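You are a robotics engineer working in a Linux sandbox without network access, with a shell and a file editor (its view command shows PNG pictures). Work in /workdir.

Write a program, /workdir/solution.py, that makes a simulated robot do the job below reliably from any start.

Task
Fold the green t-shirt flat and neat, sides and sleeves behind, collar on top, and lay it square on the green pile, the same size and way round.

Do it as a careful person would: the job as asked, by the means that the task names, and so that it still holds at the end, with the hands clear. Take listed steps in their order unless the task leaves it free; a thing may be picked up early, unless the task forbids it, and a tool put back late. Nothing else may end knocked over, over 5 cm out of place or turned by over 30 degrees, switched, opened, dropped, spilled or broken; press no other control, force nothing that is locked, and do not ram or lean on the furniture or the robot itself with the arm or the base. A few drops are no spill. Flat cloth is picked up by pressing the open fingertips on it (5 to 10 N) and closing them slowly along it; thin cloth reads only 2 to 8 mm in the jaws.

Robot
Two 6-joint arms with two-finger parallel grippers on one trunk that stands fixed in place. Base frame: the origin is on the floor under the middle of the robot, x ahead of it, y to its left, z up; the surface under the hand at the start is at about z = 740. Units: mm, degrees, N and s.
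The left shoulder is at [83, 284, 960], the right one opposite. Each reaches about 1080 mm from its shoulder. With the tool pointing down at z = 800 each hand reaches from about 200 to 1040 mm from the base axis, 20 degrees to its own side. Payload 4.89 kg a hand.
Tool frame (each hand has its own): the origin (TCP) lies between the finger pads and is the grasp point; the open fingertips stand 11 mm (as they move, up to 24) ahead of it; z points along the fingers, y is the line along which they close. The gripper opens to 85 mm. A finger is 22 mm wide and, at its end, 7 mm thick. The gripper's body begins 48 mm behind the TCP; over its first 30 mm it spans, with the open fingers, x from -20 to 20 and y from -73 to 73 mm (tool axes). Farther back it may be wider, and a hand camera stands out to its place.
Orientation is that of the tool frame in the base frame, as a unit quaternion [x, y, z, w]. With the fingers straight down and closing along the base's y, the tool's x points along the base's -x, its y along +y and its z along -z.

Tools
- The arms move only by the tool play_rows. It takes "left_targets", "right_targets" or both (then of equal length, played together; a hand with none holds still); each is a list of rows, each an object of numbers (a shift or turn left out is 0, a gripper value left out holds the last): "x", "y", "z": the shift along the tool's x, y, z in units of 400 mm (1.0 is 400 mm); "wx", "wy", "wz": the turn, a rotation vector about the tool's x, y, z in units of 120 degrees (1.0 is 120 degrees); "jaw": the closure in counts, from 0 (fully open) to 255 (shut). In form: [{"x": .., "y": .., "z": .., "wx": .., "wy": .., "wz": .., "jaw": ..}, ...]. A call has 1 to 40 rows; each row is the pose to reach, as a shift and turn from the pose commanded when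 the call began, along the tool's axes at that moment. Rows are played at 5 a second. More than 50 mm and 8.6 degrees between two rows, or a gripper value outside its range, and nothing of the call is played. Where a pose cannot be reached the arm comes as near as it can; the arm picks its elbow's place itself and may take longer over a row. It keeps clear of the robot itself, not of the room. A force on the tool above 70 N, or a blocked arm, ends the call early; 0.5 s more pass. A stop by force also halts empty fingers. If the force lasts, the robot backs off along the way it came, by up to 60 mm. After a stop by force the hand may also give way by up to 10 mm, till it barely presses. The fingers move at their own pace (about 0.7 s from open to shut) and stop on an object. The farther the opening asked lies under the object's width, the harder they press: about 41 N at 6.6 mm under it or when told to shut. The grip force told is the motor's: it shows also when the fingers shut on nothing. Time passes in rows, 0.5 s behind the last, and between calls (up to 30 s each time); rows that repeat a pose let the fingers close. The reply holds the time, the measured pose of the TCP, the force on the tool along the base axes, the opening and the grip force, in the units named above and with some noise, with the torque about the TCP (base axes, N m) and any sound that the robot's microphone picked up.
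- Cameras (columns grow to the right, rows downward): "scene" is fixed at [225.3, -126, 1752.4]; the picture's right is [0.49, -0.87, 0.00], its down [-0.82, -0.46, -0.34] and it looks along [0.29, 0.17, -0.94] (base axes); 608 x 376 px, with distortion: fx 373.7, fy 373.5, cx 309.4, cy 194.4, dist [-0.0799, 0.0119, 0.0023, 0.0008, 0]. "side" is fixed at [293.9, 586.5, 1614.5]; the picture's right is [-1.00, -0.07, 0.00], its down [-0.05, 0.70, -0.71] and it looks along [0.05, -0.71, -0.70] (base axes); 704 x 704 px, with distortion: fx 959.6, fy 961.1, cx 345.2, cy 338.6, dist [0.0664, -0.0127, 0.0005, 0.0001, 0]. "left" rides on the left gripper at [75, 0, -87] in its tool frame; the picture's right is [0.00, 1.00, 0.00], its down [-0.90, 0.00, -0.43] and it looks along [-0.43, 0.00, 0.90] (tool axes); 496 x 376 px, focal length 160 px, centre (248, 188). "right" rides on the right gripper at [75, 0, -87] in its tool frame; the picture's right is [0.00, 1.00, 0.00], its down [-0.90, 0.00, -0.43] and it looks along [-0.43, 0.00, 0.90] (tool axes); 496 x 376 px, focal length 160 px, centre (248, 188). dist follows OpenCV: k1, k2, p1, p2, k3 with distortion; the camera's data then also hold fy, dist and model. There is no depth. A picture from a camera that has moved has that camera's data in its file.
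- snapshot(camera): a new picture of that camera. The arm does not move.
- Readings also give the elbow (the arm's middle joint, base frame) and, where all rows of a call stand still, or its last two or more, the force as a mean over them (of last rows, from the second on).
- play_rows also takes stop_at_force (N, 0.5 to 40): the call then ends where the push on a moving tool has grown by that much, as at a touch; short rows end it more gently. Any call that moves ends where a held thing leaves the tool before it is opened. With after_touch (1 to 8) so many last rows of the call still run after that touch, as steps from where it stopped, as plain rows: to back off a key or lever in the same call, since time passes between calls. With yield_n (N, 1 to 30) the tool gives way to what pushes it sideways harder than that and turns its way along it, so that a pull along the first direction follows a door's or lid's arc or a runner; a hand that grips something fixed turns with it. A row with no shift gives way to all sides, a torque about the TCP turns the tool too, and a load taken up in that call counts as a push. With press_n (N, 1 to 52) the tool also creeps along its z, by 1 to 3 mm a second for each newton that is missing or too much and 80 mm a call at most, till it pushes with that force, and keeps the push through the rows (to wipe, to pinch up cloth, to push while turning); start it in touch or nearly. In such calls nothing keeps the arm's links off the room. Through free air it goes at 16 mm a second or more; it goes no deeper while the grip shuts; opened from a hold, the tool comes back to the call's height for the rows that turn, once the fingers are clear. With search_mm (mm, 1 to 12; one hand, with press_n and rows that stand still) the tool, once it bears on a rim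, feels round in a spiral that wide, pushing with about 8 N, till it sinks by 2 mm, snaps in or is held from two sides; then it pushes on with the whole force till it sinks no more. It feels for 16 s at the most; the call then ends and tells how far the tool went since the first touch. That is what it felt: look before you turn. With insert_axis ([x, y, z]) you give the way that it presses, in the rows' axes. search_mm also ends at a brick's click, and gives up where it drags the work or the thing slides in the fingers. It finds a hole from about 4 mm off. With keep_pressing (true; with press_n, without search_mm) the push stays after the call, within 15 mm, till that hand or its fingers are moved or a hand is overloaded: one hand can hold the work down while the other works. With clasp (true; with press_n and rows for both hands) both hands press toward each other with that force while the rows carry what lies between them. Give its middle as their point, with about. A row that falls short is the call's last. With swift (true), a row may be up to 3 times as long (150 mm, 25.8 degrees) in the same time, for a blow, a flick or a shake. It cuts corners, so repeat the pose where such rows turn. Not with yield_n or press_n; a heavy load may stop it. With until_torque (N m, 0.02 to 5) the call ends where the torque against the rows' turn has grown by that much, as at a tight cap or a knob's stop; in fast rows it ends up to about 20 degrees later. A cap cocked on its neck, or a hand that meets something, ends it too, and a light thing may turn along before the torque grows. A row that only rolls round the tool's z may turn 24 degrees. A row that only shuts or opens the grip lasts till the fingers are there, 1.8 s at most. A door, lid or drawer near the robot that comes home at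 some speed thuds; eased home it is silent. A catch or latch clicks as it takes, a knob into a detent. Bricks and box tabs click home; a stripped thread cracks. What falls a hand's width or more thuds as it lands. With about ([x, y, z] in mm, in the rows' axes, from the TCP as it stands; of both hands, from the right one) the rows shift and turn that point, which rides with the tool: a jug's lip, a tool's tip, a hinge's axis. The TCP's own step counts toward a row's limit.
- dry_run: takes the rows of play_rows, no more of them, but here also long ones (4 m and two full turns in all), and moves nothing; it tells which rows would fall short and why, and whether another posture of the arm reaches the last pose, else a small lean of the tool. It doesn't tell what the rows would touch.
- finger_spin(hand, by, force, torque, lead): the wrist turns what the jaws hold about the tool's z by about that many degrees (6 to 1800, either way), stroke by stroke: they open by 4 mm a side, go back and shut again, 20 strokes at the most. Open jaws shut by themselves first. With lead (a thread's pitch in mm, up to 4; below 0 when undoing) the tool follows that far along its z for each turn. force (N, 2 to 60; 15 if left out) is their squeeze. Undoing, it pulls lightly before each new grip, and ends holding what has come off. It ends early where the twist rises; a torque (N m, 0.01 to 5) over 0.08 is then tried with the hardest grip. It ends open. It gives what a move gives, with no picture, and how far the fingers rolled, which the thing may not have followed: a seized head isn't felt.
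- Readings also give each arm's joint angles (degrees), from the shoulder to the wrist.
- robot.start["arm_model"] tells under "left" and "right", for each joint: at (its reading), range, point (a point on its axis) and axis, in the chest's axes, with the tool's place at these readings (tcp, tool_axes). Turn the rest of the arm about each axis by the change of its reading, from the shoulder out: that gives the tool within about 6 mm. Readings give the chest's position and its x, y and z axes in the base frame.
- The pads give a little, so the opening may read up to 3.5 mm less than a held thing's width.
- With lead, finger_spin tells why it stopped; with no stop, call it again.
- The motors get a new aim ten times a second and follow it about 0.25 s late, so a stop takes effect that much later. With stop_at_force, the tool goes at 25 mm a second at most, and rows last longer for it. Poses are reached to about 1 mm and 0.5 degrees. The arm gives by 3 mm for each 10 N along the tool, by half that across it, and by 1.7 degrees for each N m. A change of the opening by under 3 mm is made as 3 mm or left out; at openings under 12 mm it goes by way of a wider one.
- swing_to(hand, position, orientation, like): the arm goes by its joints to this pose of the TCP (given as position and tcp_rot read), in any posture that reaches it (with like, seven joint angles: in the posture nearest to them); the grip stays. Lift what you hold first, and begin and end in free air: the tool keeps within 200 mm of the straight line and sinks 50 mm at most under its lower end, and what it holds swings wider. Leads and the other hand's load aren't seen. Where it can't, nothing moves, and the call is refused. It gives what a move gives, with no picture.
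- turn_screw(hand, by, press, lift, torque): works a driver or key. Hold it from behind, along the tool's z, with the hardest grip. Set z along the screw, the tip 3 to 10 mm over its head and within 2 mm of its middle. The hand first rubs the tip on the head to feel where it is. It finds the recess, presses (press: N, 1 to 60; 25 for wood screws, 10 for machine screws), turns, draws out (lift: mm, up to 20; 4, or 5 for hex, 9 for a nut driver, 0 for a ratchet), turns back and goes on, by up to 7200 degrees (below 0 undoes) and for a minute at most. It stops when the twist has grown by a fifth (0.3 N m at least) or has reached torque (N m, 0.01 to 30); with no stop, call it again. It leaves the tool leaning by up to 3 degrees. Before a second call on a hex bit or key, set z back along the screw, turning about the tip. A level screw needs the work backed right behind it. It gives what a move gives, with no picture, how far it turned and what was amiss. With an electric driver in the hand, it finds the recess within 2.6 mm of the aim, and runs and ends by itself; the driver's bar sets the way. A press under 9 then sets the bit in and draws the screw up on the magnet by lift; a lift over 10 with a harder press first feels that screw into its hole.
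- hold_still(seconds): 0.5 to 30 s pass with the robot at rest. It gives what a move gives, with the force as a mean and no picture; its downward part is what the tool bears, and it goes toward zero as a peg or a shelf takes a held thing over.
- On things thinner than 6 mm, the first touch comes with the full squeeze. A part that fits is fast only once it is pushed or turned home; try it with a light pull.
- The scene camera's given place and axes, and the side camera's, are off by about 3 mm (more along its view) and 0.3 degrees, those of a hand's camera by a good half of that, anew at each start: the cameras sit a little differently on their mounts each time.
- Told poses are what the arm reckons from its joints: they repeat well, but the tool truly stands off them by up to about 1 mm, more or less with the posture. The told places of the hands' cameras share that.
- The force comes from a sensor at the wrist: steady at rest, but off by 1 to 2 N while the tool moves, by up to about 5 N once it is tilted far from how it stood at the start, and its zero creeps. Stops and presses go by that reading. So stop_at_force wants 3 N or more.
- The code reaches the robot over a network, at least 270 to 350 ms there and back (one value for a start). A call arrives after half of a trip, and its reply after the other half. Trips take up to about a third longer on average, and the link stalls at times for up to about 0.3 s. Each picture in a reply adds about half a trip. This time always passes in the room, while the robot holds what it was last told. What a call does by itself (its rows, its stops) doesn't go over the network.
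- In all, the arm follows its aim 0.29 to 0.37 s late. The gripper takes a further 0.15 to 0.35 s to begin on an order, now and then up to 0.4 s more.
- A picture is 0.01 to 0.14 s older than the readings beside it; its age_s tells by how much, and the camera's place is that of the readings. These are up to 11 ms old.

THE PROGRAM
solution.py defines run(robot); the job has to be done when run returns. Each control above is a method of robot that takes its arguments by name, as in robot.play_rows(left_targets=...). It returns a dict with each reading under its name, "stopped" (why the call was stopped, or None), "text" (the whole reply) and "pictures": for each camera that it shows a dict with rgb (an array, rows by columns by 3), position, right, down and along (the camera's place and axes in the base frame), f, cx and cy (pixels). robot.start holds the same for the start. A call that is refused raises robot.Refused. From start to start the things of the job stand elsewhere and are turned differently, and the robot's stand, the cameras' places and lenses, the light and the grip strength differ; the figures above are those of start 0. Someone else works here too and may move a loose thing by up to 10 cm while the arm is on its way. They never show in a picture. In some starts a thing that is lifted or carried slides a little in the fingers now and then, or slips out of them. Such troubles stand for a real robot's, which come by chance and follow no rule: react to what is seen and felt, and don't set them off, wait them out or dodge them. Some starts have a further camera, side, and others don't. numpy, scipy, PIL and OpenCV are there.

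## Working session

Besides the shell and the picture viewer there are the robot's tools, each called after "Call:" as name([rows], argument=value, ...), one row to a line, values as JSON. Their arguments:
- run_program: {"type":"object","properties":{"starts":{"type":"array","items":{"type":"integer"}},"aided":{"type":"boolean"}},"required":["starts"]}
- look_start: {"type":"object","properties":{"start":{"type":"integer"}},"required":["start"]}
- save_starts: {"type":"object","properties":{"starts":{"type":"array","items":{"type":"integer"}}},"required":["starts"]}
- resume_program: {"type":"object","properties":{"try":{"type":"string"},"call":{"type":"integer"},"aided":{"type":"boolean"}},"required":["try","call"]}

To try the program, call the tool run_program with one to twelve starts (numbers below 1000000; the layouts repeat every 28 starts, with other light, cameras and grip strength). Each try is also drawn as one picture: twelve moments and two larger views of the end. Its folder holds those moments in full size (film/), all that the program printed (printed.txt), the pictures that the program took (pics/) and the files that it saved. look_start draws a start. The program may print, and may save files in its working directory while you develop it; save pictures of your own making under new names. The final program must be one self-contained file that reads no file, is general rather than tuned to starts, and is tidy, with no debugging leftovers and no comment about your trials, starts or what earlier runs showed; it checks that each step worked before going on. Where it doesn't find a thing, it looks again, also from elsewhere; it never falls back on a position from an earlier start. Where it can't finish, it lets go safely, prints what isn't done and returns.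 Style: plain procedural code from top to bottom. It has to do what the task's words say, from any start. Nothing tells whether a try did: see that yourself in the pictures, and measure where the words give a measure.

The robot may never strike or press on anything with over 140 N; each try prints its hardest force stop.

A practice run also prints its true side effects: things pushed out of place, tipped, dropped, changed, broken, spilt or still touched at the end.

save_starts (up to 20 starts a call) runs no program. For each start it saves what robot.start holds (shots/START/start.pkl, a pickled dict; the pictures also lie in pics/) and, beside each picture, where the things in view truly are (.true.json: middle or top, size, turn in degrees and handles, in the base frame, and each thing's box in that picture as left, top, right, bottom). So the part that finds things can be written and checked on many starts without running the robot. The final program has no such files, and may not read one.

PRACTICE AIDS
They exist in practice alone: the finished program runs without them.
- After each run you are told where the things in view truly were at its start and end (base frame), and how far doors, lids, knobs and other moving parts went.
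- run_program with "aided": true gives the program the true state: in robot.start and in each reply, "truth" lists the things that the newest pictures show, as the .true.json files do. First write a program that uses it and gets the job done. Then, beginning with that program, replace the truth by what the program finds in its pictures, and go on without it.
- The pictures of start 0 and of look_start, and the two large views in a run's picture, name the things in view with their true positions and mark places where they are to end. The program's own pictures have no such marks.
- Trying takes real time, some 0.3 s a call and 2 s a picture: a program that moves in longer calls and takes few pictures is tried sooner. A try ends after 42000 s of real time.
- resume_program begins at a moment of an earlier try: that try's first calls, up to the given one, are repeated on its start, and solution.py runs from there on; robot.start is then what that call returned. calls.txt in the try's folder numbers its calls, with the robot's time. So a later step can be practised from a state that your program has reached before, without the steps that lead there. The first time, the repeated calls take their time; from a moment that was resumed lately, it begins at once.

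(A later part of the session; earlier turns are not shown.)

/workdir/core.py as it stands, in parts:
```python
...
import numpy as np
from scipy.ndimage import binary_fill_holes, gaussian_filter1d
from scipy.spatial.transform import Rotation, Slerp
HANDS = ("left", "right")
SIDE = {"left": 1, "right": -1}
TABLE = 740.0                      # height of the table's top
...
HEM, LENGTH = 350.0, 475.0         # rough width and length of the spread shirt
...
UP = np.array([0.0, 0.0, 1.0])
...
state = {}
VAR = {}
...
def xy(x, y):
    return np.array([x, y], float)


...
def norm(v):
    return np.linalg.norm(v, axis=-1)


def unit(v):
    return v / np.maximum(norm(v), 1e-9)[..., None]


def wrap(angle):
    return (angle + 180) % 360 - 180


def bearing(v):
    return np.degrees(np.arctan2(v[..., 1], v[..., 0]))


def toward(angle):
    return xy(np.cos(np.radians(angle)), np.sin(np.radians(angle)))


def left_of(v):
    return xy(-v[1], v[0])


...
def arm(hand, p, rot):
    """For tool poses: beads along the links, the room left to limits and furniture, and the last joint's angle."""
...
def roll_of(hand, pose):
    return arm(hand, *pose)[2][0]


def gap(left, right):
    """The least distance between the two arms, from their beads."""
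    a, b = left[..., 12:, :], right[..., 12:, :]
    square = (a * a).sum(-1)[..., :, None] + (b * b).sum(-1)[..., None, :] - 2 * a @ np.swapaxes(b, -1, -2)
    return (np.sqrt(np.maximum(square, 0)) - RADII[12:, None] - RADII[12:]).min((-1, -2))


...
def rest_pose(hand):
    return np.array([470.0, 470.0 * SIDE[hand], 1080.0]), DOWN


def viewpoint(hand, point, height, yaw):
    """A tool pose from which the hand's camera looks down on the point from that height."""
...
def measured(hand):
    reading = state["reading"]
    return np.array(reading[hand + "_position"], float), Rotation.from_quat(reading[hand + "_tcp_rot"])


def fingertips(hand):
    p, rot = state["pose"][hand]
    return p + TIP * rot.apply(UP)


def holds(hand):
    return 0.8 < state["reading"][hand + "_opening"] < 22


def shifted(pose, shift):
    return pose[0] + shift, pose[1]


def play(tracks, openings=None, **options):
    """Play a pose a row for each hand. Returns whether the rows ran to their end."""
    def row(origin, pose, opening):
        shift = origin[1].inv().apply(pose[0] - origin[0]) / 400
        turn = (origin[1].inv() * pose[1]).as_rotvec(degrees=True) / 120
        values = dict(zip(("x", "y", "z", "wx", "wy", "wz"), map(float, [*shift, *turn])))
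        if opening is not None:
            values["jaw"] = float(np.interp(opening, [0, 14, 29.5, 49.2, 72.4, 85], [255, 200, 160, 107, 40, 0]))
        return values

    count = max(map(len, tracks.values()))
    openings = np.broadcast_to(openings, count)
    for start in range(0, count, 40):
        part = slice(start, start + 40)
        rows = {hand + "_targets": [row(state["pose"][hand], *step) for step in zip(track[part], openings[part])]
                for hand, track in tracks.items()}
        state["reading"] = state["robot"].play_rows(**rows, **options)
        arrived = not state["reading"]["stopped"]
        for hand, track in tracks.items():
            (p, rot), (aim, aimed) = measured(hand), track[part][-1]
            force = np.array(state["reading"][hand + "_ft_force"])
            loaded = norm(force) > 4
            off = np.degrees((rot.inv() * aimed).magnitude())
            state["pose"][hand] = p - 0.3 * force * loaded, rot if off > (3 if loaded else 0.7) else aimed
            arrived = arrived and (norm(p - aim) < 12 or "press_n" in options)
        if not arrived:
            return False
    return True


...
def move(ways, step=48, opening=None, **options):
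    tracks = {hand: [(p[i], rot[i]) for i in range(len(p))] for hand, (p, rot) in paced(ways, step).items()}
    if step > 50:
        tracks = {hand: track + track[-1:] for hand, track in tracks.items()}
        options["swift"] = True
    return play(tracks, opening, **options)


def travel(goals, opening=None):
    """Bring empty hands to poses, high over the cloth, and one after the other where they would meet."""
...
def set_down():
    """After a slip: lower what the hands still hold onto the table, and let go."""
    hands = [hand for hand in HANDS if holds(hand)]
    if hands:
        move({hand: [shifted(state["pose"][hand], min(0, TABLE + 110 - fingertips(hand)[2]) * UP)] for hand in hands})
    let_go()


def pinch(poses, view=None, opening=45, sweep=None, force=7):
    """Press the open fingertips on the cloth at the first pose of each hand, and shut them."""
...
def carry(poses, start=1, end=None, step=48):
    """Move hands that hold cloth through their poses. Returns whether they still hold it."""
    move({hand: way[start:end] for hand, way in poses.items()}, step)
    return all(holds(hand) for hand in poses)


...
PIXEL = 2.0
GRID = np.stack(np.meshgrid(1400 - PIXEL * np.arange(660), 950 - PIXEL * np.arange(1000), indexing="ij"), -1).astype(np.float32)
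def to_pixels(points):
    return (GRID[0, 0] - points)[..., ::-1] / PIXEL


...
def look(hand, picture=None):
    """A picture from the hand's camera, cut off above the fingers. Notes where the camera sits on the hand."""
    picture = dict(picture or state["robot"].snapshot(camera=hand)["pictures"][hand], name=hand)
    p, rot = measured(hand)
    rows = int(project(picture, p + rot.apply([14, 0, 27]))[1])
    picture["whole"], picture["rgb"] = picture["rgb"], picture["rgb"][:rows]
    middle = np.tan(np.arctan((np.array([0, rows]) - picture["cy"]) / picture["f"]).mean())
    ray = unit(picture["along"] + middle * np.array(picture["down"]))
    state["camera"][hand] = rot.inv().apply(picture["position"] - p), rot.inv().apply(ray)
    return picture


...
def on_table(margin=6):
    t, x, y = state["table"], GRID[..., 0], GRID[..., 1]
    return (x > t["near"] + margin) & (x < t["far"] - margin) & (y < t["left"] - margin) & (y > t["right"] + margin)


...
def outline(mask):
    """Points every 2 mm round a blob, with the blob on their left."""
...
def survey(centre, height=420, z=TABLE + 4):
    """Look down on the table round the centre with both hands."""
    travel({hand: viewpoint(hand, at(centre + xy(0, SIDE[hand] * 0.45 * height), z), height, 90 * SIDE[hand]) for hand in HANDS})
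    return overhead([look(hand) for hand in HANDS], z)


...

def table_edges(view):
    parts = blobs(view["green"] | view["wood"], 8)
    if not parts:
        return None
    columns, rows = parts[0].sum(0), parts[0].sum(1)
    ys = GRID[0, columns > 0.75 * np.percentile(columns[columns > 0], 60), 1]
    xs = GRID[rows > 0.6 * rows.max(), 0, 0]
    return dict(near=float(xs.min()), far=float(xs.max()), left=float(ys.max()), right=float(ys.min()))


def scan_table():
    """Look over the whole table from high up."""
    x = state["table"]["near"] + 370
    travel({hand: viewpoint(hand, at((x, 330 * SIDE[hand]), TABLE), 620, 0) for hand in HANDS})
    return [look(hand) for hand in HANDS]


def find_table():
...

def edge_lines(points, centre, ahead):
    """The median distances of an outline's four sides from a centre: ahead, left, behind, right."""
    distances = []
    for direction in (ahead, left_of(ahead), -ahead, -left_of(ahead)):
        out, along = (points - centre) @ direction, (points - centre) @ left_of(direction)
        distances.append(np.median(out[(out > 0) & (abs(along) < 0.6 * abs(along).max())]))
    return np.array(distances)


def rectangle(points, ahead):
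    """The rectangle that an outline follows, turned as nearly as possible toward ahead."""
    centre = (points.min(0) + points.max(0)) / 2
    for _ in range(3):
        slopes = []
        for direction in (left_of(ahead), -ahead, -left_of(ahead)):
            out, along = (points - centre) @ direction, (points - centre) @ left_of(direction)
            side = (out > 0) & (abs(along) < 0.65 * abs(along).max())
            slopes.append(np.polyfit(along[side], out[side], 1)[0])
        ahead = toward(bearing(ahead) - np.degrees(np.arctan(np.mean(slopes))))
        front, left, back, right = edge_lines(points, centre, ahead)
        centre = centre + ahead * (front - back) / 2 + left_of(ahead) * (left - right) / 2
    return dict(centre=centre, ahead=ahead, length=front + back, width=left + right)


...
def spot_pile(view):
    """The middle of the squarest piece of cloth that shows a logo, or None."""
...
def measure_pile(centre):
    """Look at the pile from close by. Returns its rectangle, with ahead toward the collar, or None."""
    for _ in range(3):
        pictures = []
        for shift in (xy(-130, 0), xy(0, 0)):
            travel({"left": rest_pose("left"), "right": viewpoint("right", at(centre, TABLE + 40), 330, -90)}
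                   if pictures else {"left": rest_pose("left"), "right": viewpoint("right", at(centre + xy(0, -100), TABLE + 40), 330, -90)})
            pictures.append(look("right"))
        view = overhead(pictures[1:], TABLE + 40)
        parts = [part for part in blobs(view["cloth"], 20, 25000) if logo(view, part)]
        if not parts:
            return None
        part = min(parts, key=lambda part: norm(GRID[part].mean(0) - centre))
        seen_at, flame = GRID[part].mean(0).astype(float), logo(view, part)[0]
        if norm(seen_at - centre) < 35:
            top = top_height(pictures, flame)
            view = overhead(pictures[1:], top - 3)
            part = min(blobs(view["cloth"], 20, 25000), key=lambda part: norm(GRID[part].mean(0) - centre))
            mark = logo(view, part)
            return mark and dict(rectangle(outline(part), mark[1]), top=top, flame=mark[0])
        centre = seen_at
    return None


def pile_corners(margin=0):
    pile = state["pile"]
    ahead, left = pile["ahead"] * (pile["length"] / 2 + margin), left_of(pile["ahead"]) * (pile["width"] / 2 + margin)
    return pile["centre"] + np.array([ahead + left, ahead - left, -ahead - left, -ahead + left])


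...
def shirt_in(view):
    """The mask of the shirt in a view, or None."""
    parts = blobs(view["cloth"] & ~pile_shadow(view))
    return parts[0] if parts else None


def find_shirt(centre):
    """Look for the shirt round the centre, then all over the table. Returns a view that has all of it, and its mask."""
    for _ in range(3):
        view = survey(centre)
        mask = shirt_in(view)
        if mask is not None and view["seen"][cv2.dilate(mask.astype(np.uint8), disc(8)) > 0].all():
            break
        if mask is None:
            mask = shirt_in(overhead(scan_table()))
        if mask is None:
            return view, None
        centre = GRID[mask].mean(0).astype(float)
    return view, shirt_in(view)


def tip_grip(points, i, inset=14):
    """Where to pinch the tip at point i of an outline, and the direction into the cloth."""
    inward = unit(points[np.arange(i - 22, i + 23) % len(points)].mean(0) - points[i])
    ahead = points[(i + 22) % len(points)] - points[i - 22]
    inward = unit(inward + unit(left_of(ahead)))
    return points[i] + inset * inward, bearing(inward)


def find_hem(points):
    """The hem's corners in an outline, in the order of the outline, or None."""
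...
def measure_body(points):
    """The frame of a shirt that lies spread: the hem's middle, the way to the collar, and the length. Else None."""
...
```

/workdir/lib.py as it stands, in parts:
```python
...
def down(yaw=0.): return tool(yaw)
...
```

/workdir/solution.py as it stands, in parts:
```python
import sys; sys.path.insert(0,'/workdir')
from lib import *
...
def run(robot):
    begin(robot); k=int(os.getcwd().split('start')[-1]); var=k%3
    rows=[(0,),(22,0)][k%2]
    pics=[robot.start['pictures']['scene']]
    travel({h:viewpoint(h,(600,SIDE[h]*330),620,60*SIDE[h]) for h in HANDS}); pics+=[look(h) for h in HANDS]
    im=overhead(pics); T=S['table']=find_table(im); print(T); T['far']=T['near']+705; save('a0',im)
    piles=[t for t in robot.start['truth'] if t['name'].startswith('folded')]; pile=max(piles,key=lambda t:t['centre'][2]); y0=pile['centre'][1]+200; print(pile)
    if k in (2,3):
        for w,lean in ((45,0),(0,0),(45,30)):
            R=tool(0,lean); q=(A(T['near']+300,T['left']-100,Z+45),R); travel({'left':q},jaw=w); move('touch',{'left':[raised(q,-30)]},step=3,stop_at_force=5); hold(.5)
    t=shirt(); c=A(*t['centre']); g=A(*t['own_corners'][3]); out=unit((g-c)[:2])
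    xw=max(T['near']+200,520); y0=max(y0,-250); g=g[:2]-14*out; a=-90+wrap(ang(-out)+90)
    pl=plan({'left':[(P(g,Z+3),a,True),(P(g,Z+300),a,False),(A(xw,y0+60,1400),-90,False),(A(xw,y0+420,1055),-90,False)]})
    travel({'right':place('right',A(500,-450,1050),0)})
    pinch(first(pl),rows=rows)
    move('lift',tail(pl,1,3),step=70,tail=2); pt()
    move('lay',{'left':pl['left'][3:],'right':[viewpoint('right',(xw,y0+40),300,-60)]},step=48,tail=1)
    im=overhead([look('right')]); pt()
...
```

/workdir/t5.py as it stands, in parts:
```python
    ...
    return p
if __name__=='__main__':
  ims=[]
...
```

```bash
cd /workdir; python3 - <<'EOF'
src=open('core.py').read()
src=src.replace('''        for shift in (xy(-130, 0), xy(0, 0)):
            travel({"left": rest_pose("left"), "right": viewpoint("right", at(centre, TABLE + 40), 330, -90)}
                   if pictures else {"left": rest_pose("left"), "right": viewpoint("right", at(centre + xy(0, -100), TABLE + 40), 330, -90)})
''','''        for shift in (xy(0, 130), xy(0, 0)):
            travel({"left": rest_pose("left"), "right": viewpoint("right", at(centre + shift, TABLE + 40), 330, 0)})
''')
src+='''

def corner_grip(mask, direction, inset=14):
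    """The point of a mask that lies farthest in a direction and that far inside."""
    inside = GRID[cv2.distanceTransform(mask.astype(np.uint8), cv2.DIST_L2, 5) * PIXEL >= inset + 1].astype(float)
    return inside[np.argmax(inside @ direction)]


# ---------------------------------------------------------------- spreading

def work_place():
    """Where the middle of the hem lies for folding. The collar then points to the left."""
    near = state["table"]["near"]
    x = max(near + 240, min(near + 300, 700), 555)
    return xy(x, max(pile_corners()[:, 1].max() + 70, -180, 420 - np.sqrt(1030 ** 2 - (x + 100) ** 2)))


def hang_and_lay(view, grips, closing, slant, lift, lay, spans, holding=()):
    """Lift two points of the shirt, pull the cloth between them taut, and lay it down.

    lift and lay are lists of (middle of the hands, height, direction from the right hand to the left).
    In the air the fingers close at slant to that direction. spans has the width when lifted and the one expected.
    """
    ways = {}
    for hand in HANDS:
        offset = slant + 180 * round((closing[hand] - lift[0][2] - slant) / 180)
        ways[hand] = [(grips[hand], closing[hand])]
        for keys, span in zip((lift, lay), spans):
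            ways[hand] += [(at(middle + SIDE[hand] * toward(line) * span / 2, z), line + offset) for middle, z, line in keys]
    poses, _ = plan(ways, holding)
    if not (pinch({hand: poses[hand] for hand in HANDS if hand not in holding}, view) and carry(poses, 1, 1 + len(lift), 60)):
        set_down()
        return False
    outward = at(toward(lift[-1][2]), 0)
    move({hand: [shifted(state["pose"][hand], SIDE[hand] * outward * (spans[1] - spans[0] + 90) / 2)] for hand in HANDS}, 10, stop_at_force=3)
    more = (norm(fingertips("left") - fingertips("right")) - 12 - spans[1]) / 2
    poses = {hand: [shifted(pose, SIDE[hand] * more * at(toward(key[2]), 0)) for pose, key in zip(poses[hand][-len(lay):], lay)]
             for hand in HANDS}
    laid = all(map(holds, HANDS)) and carry(poses, 0, step=44)
    set_down()
    return laid


def lay_by_tips(view, grips, closing, holding=()):
    """Lay the shirt down from two tips, away from the robot. Returns the places of the tips, or None."""
    near = state["table"]["near"]
    y = min(work_place()[1] + 260, state["table"]["left"] - 280)
    start = max(near + 15, 370)
    end = min(start + 460, 975)
    middle = (grips["left"] + grips["right"])[:2] / 2
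    line = 90 + wrap(bearing(grips["left"] - grips["right"]) - 90)
    span = min(norm(grips["left"] - grips["right"]) + 40, 470)
    lift = [(xy(start + 60, y), TABLE + 450, 90)]
    if not holding:
        lift.insert(0, ((middle + lift[0][0]) / 2, TABLE + 300, (line + 90) / 2))
    lay = [(xy(start, y), TABLE + 440, 90), (xy(start + 110, y), TABLE + 340, 90), (xy(end, y), TABLE + 22, 90)]
    laid = hang_and_lay(view, grips, closing, 0, lift, lay, (span, 540), holding)
    return [fingertips(hand)[:2] for hand in HANDS] if laid else None


def draw_out(view, points):
    """Hang the heap from its leftmost tip, trail it over the table, and take the trailing tip with the other hand."""
    grip, inward = tip_grip(points, np.argmax(points[:, 1]))
    inward = wrap(inward + 90) - 90
    x, y = max(state["table"]["near"] + 200, 520), max(work_place()[1], -200)
    poses, _ = plan({"left": [(at(grip, TABLE + 3), inward), (at(grip, TABLE + 300), inward), (at((x, y + 40), TABLE + 660), -90),
                              (at((x, y + 200), TABLE + 530), -90), (at((x, y + 440), TABLE + 300), -90)]})
    travel({"right": rest_pose("right")})
    if not (pinch(poses, view) and carry(poses, 1, 3, 70) and carry(poses, 3)):
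        set_down()
        return None
    travel({"right": viewpoint("right", at((x, y + 150), TABLE), 360, -90)})
    mask = shirt_in(overhead([look("right")]))
    if mask is None:
        set_down()
        return None
    points = outline(mask)
    grip, inward = tip_grip(points, np.argmax(np.where(points[:, 1] < points[:, 1].min() + 110, points @ [0.9, -1], -np.inf)))
    return lay_by_tips(None, {"left": fingertips("left"), "right": at(grip, TABLE + 3)}, {"left": -90, "right": inward}, ["left"])


def lay_by_apex(view, points, ends):
    """The shirt lies doubled along the line between the ends: take the tip farthest from it, and the far end."""
    apex = np.argmax(abs((points - ends[0]) @ left_of(unit(ends[1] - ends[0]))))
    end = max(ends, key=lambda end: norm(end - points[apex]))
    far = np.argmax(np.where(norm(points - end) < 90, norm(points - points[apex]), 0))
    tips = dict(zip(HANDS, sorted((tip_grip(points, i) for i in (apex, far)), key=lambda tip: -tip[0][1])))
    return lay_by_tips(view, {hand: at(tips[hand][0], TABLE + 3) for hand in HANDS}, {hand: tips[hand][1] for hand in HANDS})


def lay_by_hem(view, mask, hem, turn_over):
    """Lift the shirt by the corners of its hem and lay it across the table at the work place."""
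    along = unit(hem[1] - hem[0])
    inward = left_of(along)
    corners = [corner_grip(mask & (norm(GRID - corner) < 90), way * along - inward) for corner, way in zip(hem, (-1, 1))]
    right, left = corners[::-1] if turn_over else corners
    line = 90 + wrap(bearing(left - right) - 90)
    place = work_place()
    drag = np.clip(state["table"]["left"] - 20 - place[1] - LENGTH, 20, 100)
    top = place + xy(0, LENGTH + drag)
    lift = [((left + right) / 2 + 60 * inward, TABLE + 200, line)]
    lay = [((lift[0][0] + top) / 2, TABLE + LENGTH + 40, (line + 35) / 2), (top, TABLE + LENGTH + 10, 35),
           (place + xy(0, 0.7 * LENGTH + 0.8 * drag), TABLE + 0.67 * LENGTH, 12),
           (place + xy(0, 0.35 * LENGTH + 0.7 * drag), TABLE + 0.35 * LENGTH, 0),
           (place + xy(0, 0.5 * drag), TABLE + 25, 0), (place + xy(0, 14), TABLE + 12, 0)]
    return hang_and_lay(view, {"left": at(left, TABLE + 2), "right": at(right, TABLE + 2)}, dict.fromkeys(HANDS, bearing(inward)),
                        90, lift, lay, (norm(left - right), HEM - 28))


def spread(centre):
    """Work on the shirt until it lies flat and face down at the work place. Returns a view of it and its frame, or None."""
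    ends, narrow = None, 0
    for _ in range(VAR.get('rounds', 9)):
        view, mask = find_shirt(centre)
        if mask is None:
            return None
        points = outline(mask)
        hem, body = find_hem(points), measure_body(points)
        face_up = (view["flame"] & mask).sum() * PIXEL ** 2 > 300
        if body and not face_up and norm(body["origin"] - work_place()) < 70 and abs(bearing(body["ahead"]) - 90) < 15:
            narrow += 1
            if body["width"] > 0.92 * HEM or narrow > 1:
                return view, body
        centre = work_place() + xy(0, LENGTH / 2)
        if hem:
            ends = None
            lay_by_hem(view, mask, hem, face_up if body else (hem[1] - hem[0]) @ [1, 1] < 0)
        else:
            ends = lay_by_apex(view, points, ends) if ends else draw_out(view, points)
    return None


# ---------------------------------------------------------------- folding

def pinch_style(grips, inward):
    style = VAR['style']
    if style == 'A':
        return grips, grips, dict(opening=45)
    if style == 'B':
        grips = {hand: grips[hand] - 5 * inward[hand] for hand in HANDS}
        return grips, grips, dict(opening=28)
    return ({hand: grips[hand] - 12 * inward[hand] for hand in HANDS}, {hand: grips[hand] + 9 * inward[hand] for hand in HANDS},
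            dict(opening=45, sweep={hand: 21 * inward[hand] for hand in HANDS}))


def fold(view, grips, inward, origin, across, land):
    """Pinch at the grips and lay them over to their mirror images about the line through the origin."""
    ways = {}
    starts, grips, options = pinch_style(grips, inward)
    for hand, grip in grips.items():
        reach, closing = (grip - origin) @ across, bearing(inward[hand])
        ways[hand] = [(at(starts[hand], TABLE + 2), closing)]
        for a in np.radians([30, 60, 90, 120, 150, 180]):
            ways[hand].append((at(grip - across * reach * (1 - np.cos(a)), TABLE + max(0.8 * reach * np.sin(a), 0) + land * a / np.pi), closing))
    poses, _ = plan(ways)
    done = pinch(poses, view, **options) and carry(poses, step=35)
    set_down()
    return done


def fold_side(view, body, way):
    """Fold one side and its sleeve onto the back."""
    mask, ahead, out = shirt_in(view), body["ahead"], way * left_of(body["ahead"])
    u = (GRID - body["origin"]) @ ahead
    grips = {"left": corner_grip(mask & (u > 0.5 * LENGTH) & on_table(0), out + 0.35 * ahead), "right": corner_grip(mask, out - ahead)}
    inward = {"left": -out, "right": -out} if VAR['side'] == 'n' else {"left": -ahead, "right": ahead}
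    return fold(view, grips, inward, body["origin"] + out * (state["pile"]["width"] / 2 + 2), out, 16)


def fold_hem(view, body):
    """Fold the lower half onto the back of the upper one."""
    mask, ahead = shirt_in(view), body["ahead"]
    grips = {hand: corner_grip(mask, -SIDE[hand] * left_of(ahead) - ahead) for hand in HANDS}
    crease = body["origin"] + ahead * (body["length"] - state["pile"]["length"] - 3)
    return fold(view, grips, dict.fromkeys(HANDS, ahead), crease, -ahead, 34)


def put_on_pile(view, body):
    """Lift the folded shirt by its collar end and lay it on the pile, face up."""
    mask, pile = shirt_in(view), state["pile"]
    points = outline(mask)
    packet = rectangle(points, body["ahead"])
    ahead, end = packet["ahead"], VAR['end']
    print('packet', packet)
    grips = {hand: corner_grip(mask, end * ahead - SIDE[hand] * left_of(ahead), 16) for hand in HANDS}
    starts, options = grips, dict(opening=55, force=9)
    if VAR['style'] == 'C':
        starts = {hand: grips[hand] + 14 * end * ahead for hand in HANDS}
        grips = {hand: grips[hand] - 11 * end * ahead for hand in HANDS}
        options['sweep'] = dict.fromkeys(HANDS, -25 * end * ahead)
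    line, goal, length, top = bearing(ahead) - 90, bearing(pile["ahead"]) + 90, packet["length"], pile["top"]
    middle = packet["centre"] + end * ahead * (length / 2 - 16)
    final, back = pile["centre"] + end * pile["ahead"] * (length / 2 - 16), -end * pile["ahead"]
    keys = [(middle - 50 * end * ahead, TABLE + 130, line), (middle - 120 * end * ahead, top + length + 25, (3 * line + goal) / 4),
            (final + back * (length + 10), top + length + 25, goal), (final + back * (length + 5), top + length - 15, goal),
            (final + back * (0.6 * length + 8), top + 0.62 * length, goal), (final + back * (0.25 * length + 8), top + 0.3 * length, goal),
            (final, top + 22, goal)]
    ways = {}
    for hand in HANDS:
        u, v = (grips[hand] - middle) @ ahead, abs((grips[hand] - middle) @ left_of(ahead))
        ways[hand] = [(at(starts[hand], TABLE + 4 + 27 * np.sin(np.radians(VAR['tilt']))), line + 90 + 90 * (1 + end))]
        ways[hand] += [(at(c + SIDE[hand] * v * toward(a) + (u * pile["ahead"] if i > 1 else u * ahead), z), a + 90 + 90 * (1 + end))
                       for i, (c, z, a) in enumerate(keys)]
    poses, _ = plan(ways, tilt=VAR['tilt'])
    done = pinch(poses, view, **options) and carry(poses, 1, 4, 45)
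    state["robot"].snapshot(camera="scene")
    done = done and carry(poses, 4, step=30)
    set_down()
    return done


def run(robot):
    state.update(robot=robot, reading=robot.start, camera={}, balance={})
    state["pose"] = {hand: measured(hand) for hand in HANDS}
    view = find_table()
    state["pile"] = measure_pile(spot_pile(view))
    print(state["table"], state["pile"])
    result = spread(GRID[shirt_in(view)].mean(0).astype(float))
    if not result:
        return
    view, body = result
    print(body)
    centre = body["origin"] + body["ahead"] * LENGTH / 2
    for way in (-1, 1):
        for _ in range(2):
            done = fold_side(view, body, way)
            view = survey(centre, 350, TABLE + 8)
            if done:
                break
            VAR['style'] = 'A'
    for _ in range(2):
        done = fold_hem(view, body)
        view = survey(body["origin"] + body["ahead"] * 300, 350, TABLE + 18)
        if done:
            break
        VAR['style'] = 'A'
    put_on_pile(view, body)
    travel({"left": rest_pose("left"), "right": viewpoint("right", at(state["pile"]["centre"], TABLE + 40), 330, 0)})
    overhead([look("right")], state["pile"]["top"] + 15)
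'''
open('core.py','w').write(src)
EOF
cat > dev.py <<'EOF'

# ================================================================ dev hooks
import os as _os, sys as _sys, time as _time, pickle as _pickle, traceback as _tb
_run, _overhead, _plan = run, overhead, plan
_D = dict(n=0, v=0, t0=0, truth=None)
def _shirt():
    for t in _D['truth'] or []:
        if t['name'] == 'green t-shirt': return t
def _where():
    return '/'.join(f.name for f in _tb.extract_stack()[:-2] if f.name in globals() and f.name not in ('run', 'play', 'move', 'spread') and not f.name.startswith('_'))
class _Log:
    def __init__(s, robot): s.robot = robot; s.start = robot.start; s.Refused = robot.Refused
    def __getattr__(s, name):
        def call(**kw):
            r = getattr(s.robot, name)(**kw); _D['n'] += 1
            if r.get('truth'): _D['truth'] = r['truth']
            if 'time' in r:
                P = [arm(h, np.array(r[h + '_position']), Rotation.from_quat(r[h + '_tcp_rot'])) for h in HANDS]
                print(f"#{_D['n']} [{_time.time() - _D['t0']:.0f}s] {_where()} t={r['time']}", *[f"{h[0]} {r[h + '_position']} F{r[h + '_ft_force']} o{r[h + '_opening']}" for h in HANDS], 'gap %.0f' % gap(P[0][0], P[1][0])[0], flush=True)
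                extra = [l for l in r['text'].split('\n') if l and not l.startswith(('left_', 'right_', 'time', 'chest', 'left joints', 'right joints'))]
                if extra: print('    !', extra)
            return r
        return call
def overhead(pictures, z=TABLE + 4):
    view = _overhead(pictures, z); w = _where()
    if 'still_there' in w or w == 'find_table' and len(pictures) == 1: return view
    _D['v'] += 1; name = 'v%02d' % _D['v']; t = _shirt()
    print('    view', name, 'after call', _D['n'], w, *(['truth', t['own_corners'], 'neck', t['neck'], 'open', t['lies_open'], 'top', t['top_z']] if t else []))
    _pickle.dump(([{k: v for k, v in p.items() if k != 'whole'} for p in pictures], z, _D['truth'], {k: state.get(k) for k in ('table', 'pile', 'balance')}, w), open(name + '.pkl', 'wb'))
    return view
def plan(ways, holding=(), tilt=0):
    poses, cost = _plan(ways, holding, tilt)
    print('    plan cost %.0f' % cost, *['\n      %s %s' % (h, [(int(arm(h, *q)[1][0]), int(np.degrees(np.arccos(np.clip(-q[1].apply(UP)[2], -1, 1)))), int(roll_of(h, q))) for q in w]) for h, w in poses.items()])
    return poses, cost
def run(robot):
    _sys.stdout = open('log.txt', 'w', buffering=1); _D['t0'] = _time.time(); _D['truth'] = robot.start.get('truth')
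    np.set_printoptions(precision=2, suppress=True, legacy='1.25')
    k = int(_os.getcwd().split('start')[-1].split('_')[0]); exec(open('/workdir/variants.py').read(), dict(VAR=VAR, k=k)); print('VAR', VAR)
    print([t for t in _D['truth'] or [] if t['name'].startswith('folded')][:1])
    _run(_Log(robot))
EOF
cat > variants.py <<'EOF'
VAR.update(rounds=4, style='ABC'[k % 3], side='nu'[k % 2], tilt=[0, 15, 30, 0][(k // 3) % 4], end=-1 if (k // 3) % 4 == 3 else 1)
EOF
cat > build.sh <<'EOF'
cat /workdir/core.py /workdir/dev.py > /workdir/solution.py
EOF
sh build.sh
cat > mock.py <<'EOF'
"""Kinematic stand-in for the robot: catches programming errors before a slow run. The table shows recorded views."""
import pickle, sys, os, json, numpy as np, cv2
from scipy.spatial.transform import Rotation as Rot
sys.path.insert(0,'/workdir')
import solution as s
class Robot:
    class Refused(Exception): pass
    def __init__(me,k):
        me.start=pickle.load(open(f'/workdir/shots/{k}/start.pkl','rb'))
        f=[f for f in os.listdir(f'/workdir/shots/{k}/pics') if 'scene' in f and 'true' in f][0]
        me.truth=json.load(open(f'/workdir/shots/{k}/pics/'+f))['things']; me.start['truth']=me.truth
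        me.pose={h:(np.array(me.start[h+'_position']),Rot.from_quat(me.start[h+'_tcp_rot'])) for h in ('left','right')}; me.t=0
        me.cam={}; me.open={'left':85.,'right':85.}; me.stage=0
        for h in me.pose:
            pic=me.start['pictures'][h]; p,R=me.pose[h]
            me.cam[h]={k:R.inv().apply(np.array(pic[k])-(p if k=='position' else 0)) for k in ('position','right','down','along')}
        me.pile=[t for t in me.truth if t['name'].startswith('folded')][0]; me.heap=np.array(me.truth[0]['centre'][:2])
        me.near=json.load(open('/workdir/tables.json'))[str(k%28)]
    def world(me):
        im=np.zeros((660,1000,3),np.float32)+[120,118,115]; near,left=me.near; G=s.GRID
        im[(G[...,0]>near)&(G[...,0]<near+700)&(G[...,1]<left)&(G[...,1]>left-1400)]=s.WOOD; im=np.ascontiguousarray(im,np.float32)
        def poly(pts,o,a,c=(55,88,62)):
            u=s.toward(a); cv2.fillPoly(im,[(s.to_pixels(np.array([o+p[0]*u+p[1]*s.left_of(u) for p in pts]))*16).astype(np.int32)],c,shift=4)
        box=lambda a,b,w:[(a,-w),(b,-w),(b,w),(a,w)]
        def packet(o,a): poly(box(-122,122,107),o,a); poly([(-40,-25),(30,0),(-40,25)],o,a,(230,160,50)); poly(box(-70,-48,36),o,a,(220,220,215))
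        packet(np.array(me.pile['centre'][:2]),me.pile['yaw']+90); me.flat=im.copy()
        im[:]=0
        half=[(0,172),(290,172),(290,215),(400,272),(445,175),(470,55),(455,0)]; full=half+[(u,-v) for u,v in half[::-1]]
        st=me.stage
        if st==0: poly([(-90,0),(-60,-90),(20,-110),(100,-30),(60,60),(0,150),(-40,60)],me.heap,0)
        else:
            H=s.work_place()
            if me.open['left']<10 and st==1: poly([(100,-60),(100,60),(500,40),(500,-40)],np.array([max(near+200,520),max(H[1],-200)]),90)
            elif st==1: poly([(0,-270),(0,270),(-20,270),(-330,-100)] if me.apex else box(-330,0,168),np.array([min(max(near+15,370)+460,975),H[1]+260]),0)
            elif st==2 and me.apex: poly(box(-330,0,168),np.array([min(max(near+15,370)+460,975),H[1]+260]),0)
            else:
                st-=me.apex
                if st==2: poly(full,H,90)
                if st==3: poly([(u,max(v,-107)) for u,v in full],H,90)
                if st==4: poly([(u,np.clip(v,-107,107)) for u,v in full],H,90)
                if st==5: poly([(max(u,225),np.clip(v,-107,107)) for u,v in full],H,90)
        return im
    apex=0
    def reply(me):
        r=dict(stopped=None,text='',time=round(me.t,1),pictures={})
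        for h,(p,R) in me.pose.items():
            r[h+'_position']=np.round(p,1).tolist(); r[h+'_tcp_rot']=R.as_quat().tolist(); r[h+'_ft_force']=[0,0,0]; r[h+'_opening']=me.open[h]; r[h+'_ft_torque']=[0,0,0]
        return r
    def play_rows(me,left_targets=None,right_targets=None,swift=False,**kw):
        if left_targets and right_targets: assert len(left_targets)==len(right_targets)
        for h,t in (('left',left_targets),('right',right_targets)):
            if not t: continue
            if 'stop_at_force' in kw: t=t[:max(1,len(t)//2)]
            assert 1<=len(t)<=40; p0,R0=me.pose[h]; p,R=p0,R0; n=len(t)
            for q in t:
                p1=p0+R0.apply(np.array([q.get(k,0) for k in 'xyz'])*400); R1=R0*Rot.from_rotvec(np.radians(np.array([q.get('w'+k,0) for k in 'xyz'])*120))
                m=3 if swift else 1
                assert np.linalg.norm(p1-p)<=50*m and np.degrees((R.inv()*R1).magnitude())<=8.6*m,(np.linalg.norm(p1-p),np.degrees((R.inv()*R1).magnitude()))
                assert 0<=q.get('jaw',0)<=255
                if 'jaw' in q:
                    if h=='left' and q['jaw']==255 and me.open[h]>10: me.stage+=1
                    me.open[h]=3. if q['jaw']==255 else 30.
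                p,R=p1,R1
            me.pose[h]=(p,R)
        me.t+=n*.2+.8; return me.reply()
    def hold_still(me,seconds): me.t+=seconds; return me.reply()
    def snapshot(me,camera):
        pic=dict(me.start['pictures'][camera])
        if camera in me.pose:
            p,R=me.pose[camera]
            for k,v in me.cam[camera].items(): pic[k]=(R.apply(v)+(p if k=='position' else 0)).tolist()
            H,W=pic['rgb'].shape[:2]; v,u=np.mgrid[0:H,0:W]; shirt=me.world()
            d=np.array(pic['along'])+((u-pic['cx'])/pic['f'])[...,None]*np.array(pic['right'])+((v-pic['cy'])/pic['f'])[...,None]*np.array(pic['down'])
            def at(im,z):
                P=np.array(pic['position'])+d*((z-pic['position'][2])/np.minimum(d[...,2],-1e-3))[...,None]; q=s.to_pixels(P[...,:2]).astype(np.float32)
                return cv2.remap(im,q[...,0],q[...,1],cv2.INTER_NEAREST)
            base=me.flat.copy(); pm=~((base==s.WOOD).all(-1)|(base[...,0]==120)); pile=base*pm[...,None]; base[pm]=s.WOOD
            out=at(base,740)
            for im,z in ((shirt,744),(pile.astype(np.float32),781)):
                o=at(im,z); out=np.where(o.sum(-1,keepdims=True)>0,o,out)
            pic['rgb']=cv2.GaussianBlur(out,(0,0),.6).astype(np.uint8)
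        return dict(stopped=None,text='',pictures={camera:pic},truth=me.truth)
if __name__=='__main__':
    k=int(sys.argv[1]); os.makedirs(f'/tmp/m_start{k}',exist_ok=True); os.chdir(f'/tmp/m_start{k}')
    r=Robot(k); r.apex=int(sys.argv[2]) if len(sys.argv)>2 else 0; s.run(r)
EOF
cat > t6.py <<'EOF'
import pickle,json,os
from core import *
out={}
class R: pass
for k in range(28):
    st=pickle.load(open(f'shots/{k}/start.pkl','rb')); state.update(reading=st,camera={},balance={},table=dict(near=100,far=1400,left=950,right=-1050))
    pics=[look(h,st['pictures'][h]) for h in HANDS]+[dict(st['pictures']['scene'],name='scene')]
    views=[overhead([p],TABLE) for p in pics]; e=table_edges({key:np.any([v[key] for v in views],0) for key in ('green','wood')})
    tr=json.load(open(f'shots/{k}/pics/'+[f for f in os.listdir(f'shots/{k}/pics') if 'scene' in f and 'true' in f][0]))['things']
    print(k,{a:int(b) for a,b in e.items()},tr[0]['centre'][:2],tr[1]['centre'][:2],tr[1]['yaw']); out[k]=(e['near'],e['left'])
json.dump(out,open('tables.json','w'))
EOF
python3 t6.py
```

```text
0 {'near': 238, 'far': 756, 'left': 644, 'right': -322} [404.0, 13.0] [486.0, -365.0] -114.0
1 {'near': 366, 'far': 910, 'left': 508, 'right': -844} [366.0, -85.0] [428.0, -357.0] -75.0
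2 {'near': 296, 'far': 914, 'left': 566, 'right': -608} [557.0, 42.0] [616.0, -265.0] -105.0
3 {'near': 388, 'far': 784, 'left': 190, 'right': -758} [592.0, -86.0] [620.0, -555.0] -79.0
4 {'near': 338, 'far': 956, 'left': 496, 'right': -560} [555.0, -35.0] [586.0, -389.0] -82.0
5 {'near': 386, 'far': 868, 'left': 576, 'right': -300} [705.0, 26.0] [734.0, -291.0] -89.0
6 {'near': 582, 'far': 840, 'left': 596, 'right': -444} [801.0, 141.0] [906.0, -247.0] -95.0
7 {'near': 290, 'far': 646, 'left': 496, 'right': -376} [526.0, 5.0] [583.0, -383.0] -107.0
8 {'near': 344, 'far': 846, 'left': 684, 'right': -530} [461.0, 93.0] [483.0, -262.0] -113.0
9 {'near': 270, 'far': 798, 'left': 602, 'right': -630} [474.0, -42.0] [457.0, -395.0] -93.0
10 {'near': 334, 'far': 790, 'left': 480, 'right': -424} [631.0, -44.0] [659.0, -412.0] -62.0
11 {'near': 388, 'far': 1068, 'left': 660, 'right': -322} [597.0, 30.0] [648.0, -232.0] -105.0
12 {'near': 486, 'far': 756, 'left': 746, 'right': -454} [747.0, 117.0] [698.0, -286.0] -109.0
13 {'near': 536, 'far': 764, 'left': 576, 'right': -372} [720.0, 30.0] [777.0, -309.0] -107.0
14 {'near': 334, 'far': 1020, 'left': 706, 'right': -374} [590.0, 167.0] [641.0, -230.0] -72.0
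15 {'near': 246, 'far': 966, 'left': 804, 'right': -266} [472.0, 232.0] [500.0, -120.0] -75.0
16 {'near': 242, 'far': 742, 'left': 512, 'right': -602} [406.0, -13.0] [565.0, -277.0] -59.0
17 {'near': 192, 'far': 736, 'left': 550, 'right': -808} [443.0, -71.0] [416.0, -391.0] -68.0
18 {'near': 408, 'far': 904, 'left': 706, 'right': -532} [427.0, 59.0] [485.0, -265.0] -82.0
19 {'near': 318, 'far': 930, 'left': 448, 'right': -748} [517.0, 11.0] [433.0, -369.0] -72.0
20 {'near': 440, 'far': 818, 'left': 388, 'right': -480} [667.0, 26.0] [644.0, -474.0] -65.0
21 {'near': 240, 'far': 818, 'left': 598, 'right': -710} [451.0, -32.0] [457.0, -385.0] -98.0
22 {'near': 342, 'far': 664, 'left': 386, 'right': -332} [507.0, 17.0] [603.0, -454.0] -111.0
23 {'near': 336, 'far': 752, 'left': 172, 'right': -998} [535.0, -173.0] [582.0, -604.0] -71.0
24 {'near': 362, 'far': 824, 'left': 472, 'right': -546} [546.0, 41.0] [540.0, -440.0] -73.0
25 {'near': 488, 'far': 768, 'left': 312, 'right': -542} [681.0, 86.0] [759.0, -379.0] -84.0
26 {'near': 190, 'far': 692, 'left': 644, 'right': -658} [406.0, -15.0] [523.0, -392.0] -84.0
27 {'near': 338, 'far': 686, 'left': 244, 'right': -480} [606.0, -108.0] [641.0, -443.0] -96.0
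```

```bash
cd /workdir; python3 - <<'EOF'
src=open('core.py').read()
a=src.index('def scan_table'); b=src.index('def edge_lines')
src=src[:a]+'''def scan_table(x):
    """Look across the whole table from high up."""
    travel({hand: viewpoint(hand, at((x, 330 * SIDE[hand]), TABLE), 620, 0) for hand in HANDS})
    return [look(hand) for hand in HANDS]


def find_table():
    """Note where the table's edges are. Returns a view of the table, or None."""
    state["table"] = dict(near=100, far=1400, left=950, right=-1050)
    for hand in HANDS:
        look(hand, state["robot"].start["pictures"].get(hand))
    pictures = scan_table(560)
    edges = table_edges(overhead(pictures, TABLE))
    if edges is None or edges["far"] > 940:
        pictures += scan_table(edges["near"] + 380 if edges else 760)
        edges = table_edges(overhead(pictures, TABLE))
    state["table"].update(edges or {})
    return edges and overhead(pictures, TABLE + 20)


'''+src[b:]
src=src.replace('overhead(scan_table()))','overhead(scan_table(state["table"]["near"] + 350)))')
open('core.py','w').write(src)
src=open('mock.py').read()
src=src.replace("me.near=json.load(open('/workdir/tables.json'))[str(k%28)]","me.near=({0:188,1:182,2:290,3:346,4:336,5:530,6:588,7:288,8:192,9:244,11:394,15:244,23:338,13:536,12:490}.get(k%28,me.heap[0]-215),me.heap[1]+600)")
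open('mock.py','w').write(src)
EOF
sed -i "s/ or w == 'find_table' and len(pictures) == 1//" dev.py; sh build.sh; for k in 0 6 15; do python3 mock.py $k 2>&1 | tail -4; grep -v '^#' /tmp/m_start$k/log.txt | grep -v '^      ' | cut -c1-230 | sed 's/ truth .*//' | tr '\n' '|' ; grep '^#' /tmp/m_start$k/log.txt | tail -1 | cut -c1-60;  grep -o 'gap -[0-9]*' /tmp/m_start$k/log.txt; done
```

```text
VAR {'rounds': 4, 'style': 'A', 'side': 'n', 'tilt': 0, 'end': 1}|[{'name': 'folded green t-shirt', 'centre': [486.0, -365.0, 771.0], 'size': [215.0, 244.0, 21.0], 'yaw': -114.0, 'tilt': 0, 'foot_top_z': [761.0, 781.0], 'box': [387, 234, 495, 341]}]|    view v01 after call 3 find_table|    view v02 after call 3 find_table|    view v03 after call 7 measure_pile|    view v04 after call 7 measure_pile|{'near': 260.0, 'far': 852.0, 'left': 612.0, 'right': -786.0} {'centre': array([ 485.99, -364.93]), 'ahead': array([ 0.91, -0.4 ]), 'length': 246.71516076134114, 'width': 217.8295169683355, 'top': 781.0, 'flame': array([ 471.47, -|    view v05 after call 10 find_shirt/survey|    plan cost 8 |    view v06 after call 19 draw_out|    plan cost 34 |    view v07 after call 30 find_shirt/survey|    plan cost 21 |    view v08 after call 42 find_shirt/survey|{'origin': array([ 560.09, -147.  ]), 'ahead': array([-0.,  1.]), 'length': 470.33667504227617, 'width': 346.00012688250416, 'lopsided': 0.21277837204356695}|    plan cost 12 |    view v09 after call 52 survey|    plan cost 2 |    view v10 after call 62 survey|    plan cost 12 |    view v11 after call 72 survey|packet {'centre': array([559.  , 197.99]), 'ahead': array([0., 1.]), 'length': 241.9844164645912, 'width': 208.0}|    plan cost 19 |    view v12 after call 83 |#82 [7s] travel t=137.8 l [470.0, 470.0, 1080.0] F[0, 0, 0] 
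  File "/workdir/solution.py", line 572, in measure_pile
    travel({"left": rest_pose("left"), "right": viewpoint("right", at(centre + shift, TABLE + 40), 330, 0)})
                                                                      ~~~~~~~^~~~~~~
TypeError: unsupported operand type(s) for +: 'NoneType' and 'float'
VAR {'rounds': 4, 'style': 'A', 'side': 'n', 'tilt': 30, 'end': 1}|[{'name': 'folded green t-shirt', 'centre': [906.0, -247.0, 771.0], 'size': [215.0, 244.0, 21.0], 'yaw': -95.0, 'tilt': 0, 'foot_top_z': [761.0, 781.0], 'box': [-1, 230, 134, 377]}]|    view v01 after call 3 find_table|    view v02 after call 3 find_table|#1 [0s] find_table/scan_table/travel t=2.2 l [631.7, 330.0, 
VAR {'rounds': 4, 'style': 'A', 'side': 'u', 'tilt': 15, 'end': 1}|[{'name': 'folded green t-shirt', 'centre': [500.0, -120.0, 771.0], 'size': [215.0, 244.0, 21.0], 'yaw': -75.0, 'tilt': 0, 'foot_top_z': [761.0, 781.0], 'box': [388, 196, 478, 296]}]|    view v01 after call 3 find_table|    view v02 after call 3 find_table|    view v03 after call 7 measure_pile|    view v04 after call 7 measure_pile|{'near': 260.0, 'far': 852.0, 'left': 830.0, 'right': -566.0} {'centre': array([ 499.94, -120.22]), 'ahead': array([0.97, 0.26]), 'length': 248.96451641010708, 'width': 218.03412492915015, 'top': 780.0, 'flame': array([ 483.06, -1|    view v05 after call 10 find_shirt/survey|    plan cost 3 |    view v06 after call 19 draw_out|    plan cost 35 |    view v07 after call 30 find_shirt/survey|    plan cost 54 |    view v08 after call 42 find_shirt/survey|{'origin': array([560.32,  87.  ]), 'ahead': array([-0.,  1.]), 'length': 469.8385181326461, 'width': 345.9999557561445, 'lopsided': 0.4961452862238278}|    plan cost 5 |    view v09 after call 52 survey|    plan cost 4 |    view v10 after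 call 62 survey|    plan cost 19 |    view v11 after call 72 survey|packet {'centre': array([559.  , 430.34]), 'ahead': array([0., 1.]), 'length': 242.67567682650997, 'width': 208.0}|    plan cost 25 |    view v12 after call 83 |#82 [7s] travel t=135.6 l [470.0, 470.0, 1080.0] F[0, 0, 0] 
```

```bash
cd /workdir; python3 - <<'EOF'
src=open('core.py').read()
a=src.index('def table_edges'); b=src.index('def edge_lines')
src=src[:a]+'''def scan(x, lengthwise):
    """Look over the table from high up, along its length or across it."""
    travel({hand: viewpoint(hand, at((x, 280 * SIDE[hand]), TABLE), 620, 0 if lengthwise else 90 * SIDE[hand]) for hand in HANDS})
    return [look(hand) for hand in HANDS]


def table_extent(pictures, axis, band):
    """From where to where the table reaches along an axis, judged within a band of the other one. Else None."""
    view = overhead(pictures, TABLE)
    counted = view["seen"] & (GRID[..., 1 - axis] > band[0]) & (GRID[..., 1 - axis] < band[1])
    share = ((view["green"] | view["wood"]) & counted).sum(1 - axis) / (counted.sum(1 - axis) + 1)
    labels, count = label(share > 0.7)
    if count == 0:
        return None
    along = (GRID[:, 0, 0], GRID[0, :, 1])[axis][labels == 1 + np.argmax(np.bincount(labels)[1:])]
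    return float(along.min()), float(along.max())


def find_table():
    """Note where the table's edges are. Returns a view of the table, or None."""
    table = state["table"] = dict(near=100, far=1400, left=950, right=-1050)
    for hand in HANDS:
        look(hand, state["robot"].start["pictures"].get(hand))
    pictures = scan(560, False)
    depth = table_extent(pictures, 0, (-350, 350))
    if depth is None:
        return None
    table["near"], table["far"] = depth
    pictures += scan(np.mean(depth) - 40, True)
    length = table_extent(pictures, 1, depth)
    if length is None:
        return None
    table["right"], table["left"] = length
    return overhead(pictures, TABLE + 20)


'''+src[b:]
src=src.replace('overhead(scan_table(state["table"]["near"] + 350)))','overhead(scan(middle, False) + scan(middle, True)))')
src=src.replace('''    for _ in range(3):
        view = survey(centre)
''','''    middle = (state["table"]["near"] + state["table"]["far"]) / 2 - 40
    for _ in range(3):
        view = survey(centre)
''')
src=src.replace('import binary_fill_holes, gaussian_filter1d','import binary_fill_holes, gaussian_filter1d, label')
open('core.py','w').write(src)
EOF
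sh build.sh; for k in 0 6 15 23; do python3 mock.py $k $((k%2)) 2>&1 | tail -4; grep -E "^\{'near|plan cost" /tmp/m_start$k/log.txt | cut -c1-70 | tr '\n' '|' ; grep '^#' /tmp/m_start$k/log.txt | tail -1 | cut -c1-60;  grep -o 'gap -[0-9]*' /tmp/m_start$k/log.txt; done; grep -A2 'plan cost' /tmp/m_start0/log.txt | head -12; grep -A2 'plan cost' /tmp/m_start6/log.txt | head -12
```

```text
{'near': 190.0, 'far': 886.0, 'left': 612.0, 'right': -786.0} {'centre|    plan cost 8 |    plan cost 3 |    plan cost 12 |    plan cost 5 |    plan cost 2 |    plan cost 12 |    plan cost 19 |#85 [7s] travel t=146.6 l [470.0, 470.0, 1080.0] F[0, 0, 0] 
{'near': 590.0, 'far': 1286.0, 'left': 740.0, 'right': -658.0} {'centr|    plan cost 16 |    plan cost 8 |    plan cost 104 |    plan cost 45 |    plan cost 1 |    plan cost 39 |    plan cost 103 |#85 [7s] travel t=143.8 l [470.0, 470.0, 1080.0] F[0, 0, 0] 
{'near': 246.0, 'far': 942.0, 'left': 830.0, 'right': -566.0} {'centre|    plan cost 3 |    plan cost 2 |    plan cost 53 |    plan cost 44 |    plan cost 1 |    plan cost 4 |    plan cost 20 |    plan cost 25 |#98 [8s] travel t=168.6 l [470.0, 470.0, 1080.0] F[0, 0, 0] 
gap -2
{'near': 340.0, 'far': 1036.0, 'left': 426.0, 'right': -972.0} {'centr|    plan cost 11 |    plan cost 0 |    plan cost 26 |    plan cost 19 |    plan cost 0 |    plan cost 0 |    plan cost 12 |    plan cost 76 |#97 [8s] travel t=169.6 l [470.0, 470.0, 1080.0] F[0, 0, 0] 
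    plan cost 8 
      left [(41, 0, 24), (130, 0, 24), (17, 29, 37), (53, 0, 25), (129, 0, -1)]
#14 [2s] draw_out/travel t=15.2 l [410.3, 271.7, 1074.7] F[0, 0, 0] o85.0 r [470.0, -470.0, 1080.0] F[0, 0, 0] o85.0 gap 412
--
    plan cost 3 
      left [(130, 0, -1), (82, 0, -10), (11, 0, -18), (129, 0, -13), (1, 6, -7)] 
      right [(41, 0, 19), (130, 0, -22), (114, 0, -21), (130, 0, -16), (1, 6, -9)]
--
    plan cost 12 
      left [(4, 0, 1), (4, 0, 5), (7, 6, 9), (54, 0, 13), (107, 0, 10), (104, 0, 16), (63, 0, 28), (49, 0, 31)] 
      right [(40, 0, 132), (90, 0, 135), (17, 21, 147), (1, 21, 159), (76, 0, 139), (96, 0, 135), (46, 0, 152), (33, 0, 156)]
--
    plan cost 16 
      left [(41, 0, 3), (65, 0, 3), (21, 50, 19), (27, 21, 8), (90, 0, -10)]
#14 [2s] draw_out/travel t=15.2 l [799.6, 402.0, 1074.7] F[0, 0, 0] o85.0 r [470.0, -470.0, 1080.0] F[0, 0, 0] o85.0 gap 507
--
    plan cost 8 
      left [(90, 0, -10), (99, 0, -17), (130, 0, -23), (128, 0, -19), (12, 7, -15)] 
      right [(13, 7, 22), (0, 0, -24), (60, 0, -23), (42, 0, -20), (5, 21, -15)]
--
    plan cost 104 
      left [(11, 15, 13), (14, 21, 6), (7, 40, 10), (9, 39, 12), (8, 21, 3), (29, 21, 4), (16, 29, 15), (1, 29, 17)] 
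      right [(40, 3, -30), (45, 0, -33), (24, 50, -24), (-34, 76, -11), (26, 39, -31), (34, 6, -37), (63, 6, -26), (50, 7, -23)]
--
```

```bash
cd /workdir; python3 - <<'EOF'
src=open('core.py').read()
src=src.replace('''    drag = np.clip(state["table"]["left"] - 20 - place[1] - LENGTH, 20, 100)
''','''    limit = min(state["table"]["left"] - 20, np.sqrt(1010 ** 2 - (place[0] - 195) ** 2) - 325)
    drag = np.clip(limit - place[1] - LENGTH, 15, 100)
''')
open('core.py','w').write(src)
EOF
sh build.sh; for k in 6 5 10; do python3 mock.py $k $((k%2)) 2>&1 | tail -4; grep -E "^\{'near|plan cost" /tmp/m_start$k/log.txt | cut -c1-70 | tr '\n' '|' ; grep '^#' /tmp/m_start$k/log.txt | tail -1 | cut -c1-60;  grep -o 'gap -[0-9]*' /tmp/m_start$k/log.txt; done
```

```text
{'near': 590.0, 'far': 1286.0, 'left': 740.0, 'right': -658.0} {'centr|    plan cost 16 |    plan cost 8 |    plan cost 63 |    plan cost 45 |    plan cost 1 |    plan cost 39 |    plan cost 103 |#85 [7s] travel t=143.2 l [470.0, 470.0, 1080.0] F[0, 0, 0] 
{'near': 532.0, 'far': 1228.0, 'left': 624.0, 'right': -772.0} {'centr|    plan cost 15 |    plan cost 4 |    plan cost 64 |    plan cost 51 |    plan cost 9 |    plan cost 0 |    plan cost 25 |    plan cost 24 |#97 [7s] travel t=166.8 l [470.0, 470.0, 1080.0] F[0, 0, 0] 
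{'near': 418.0, 'far': 1114.0, 'left': 554.0, 'right': -842.0} {'centr|    plan cost 12 |    plan cost 0 |    plan cost 24 |    plan cost 6 |    plan cost 2 |    plan cost 18 |    plan cost 25 |#85 [7s] travel t=145.8 l [470.0, 470.0, 1080.0] F[0, 0, 0] 
```

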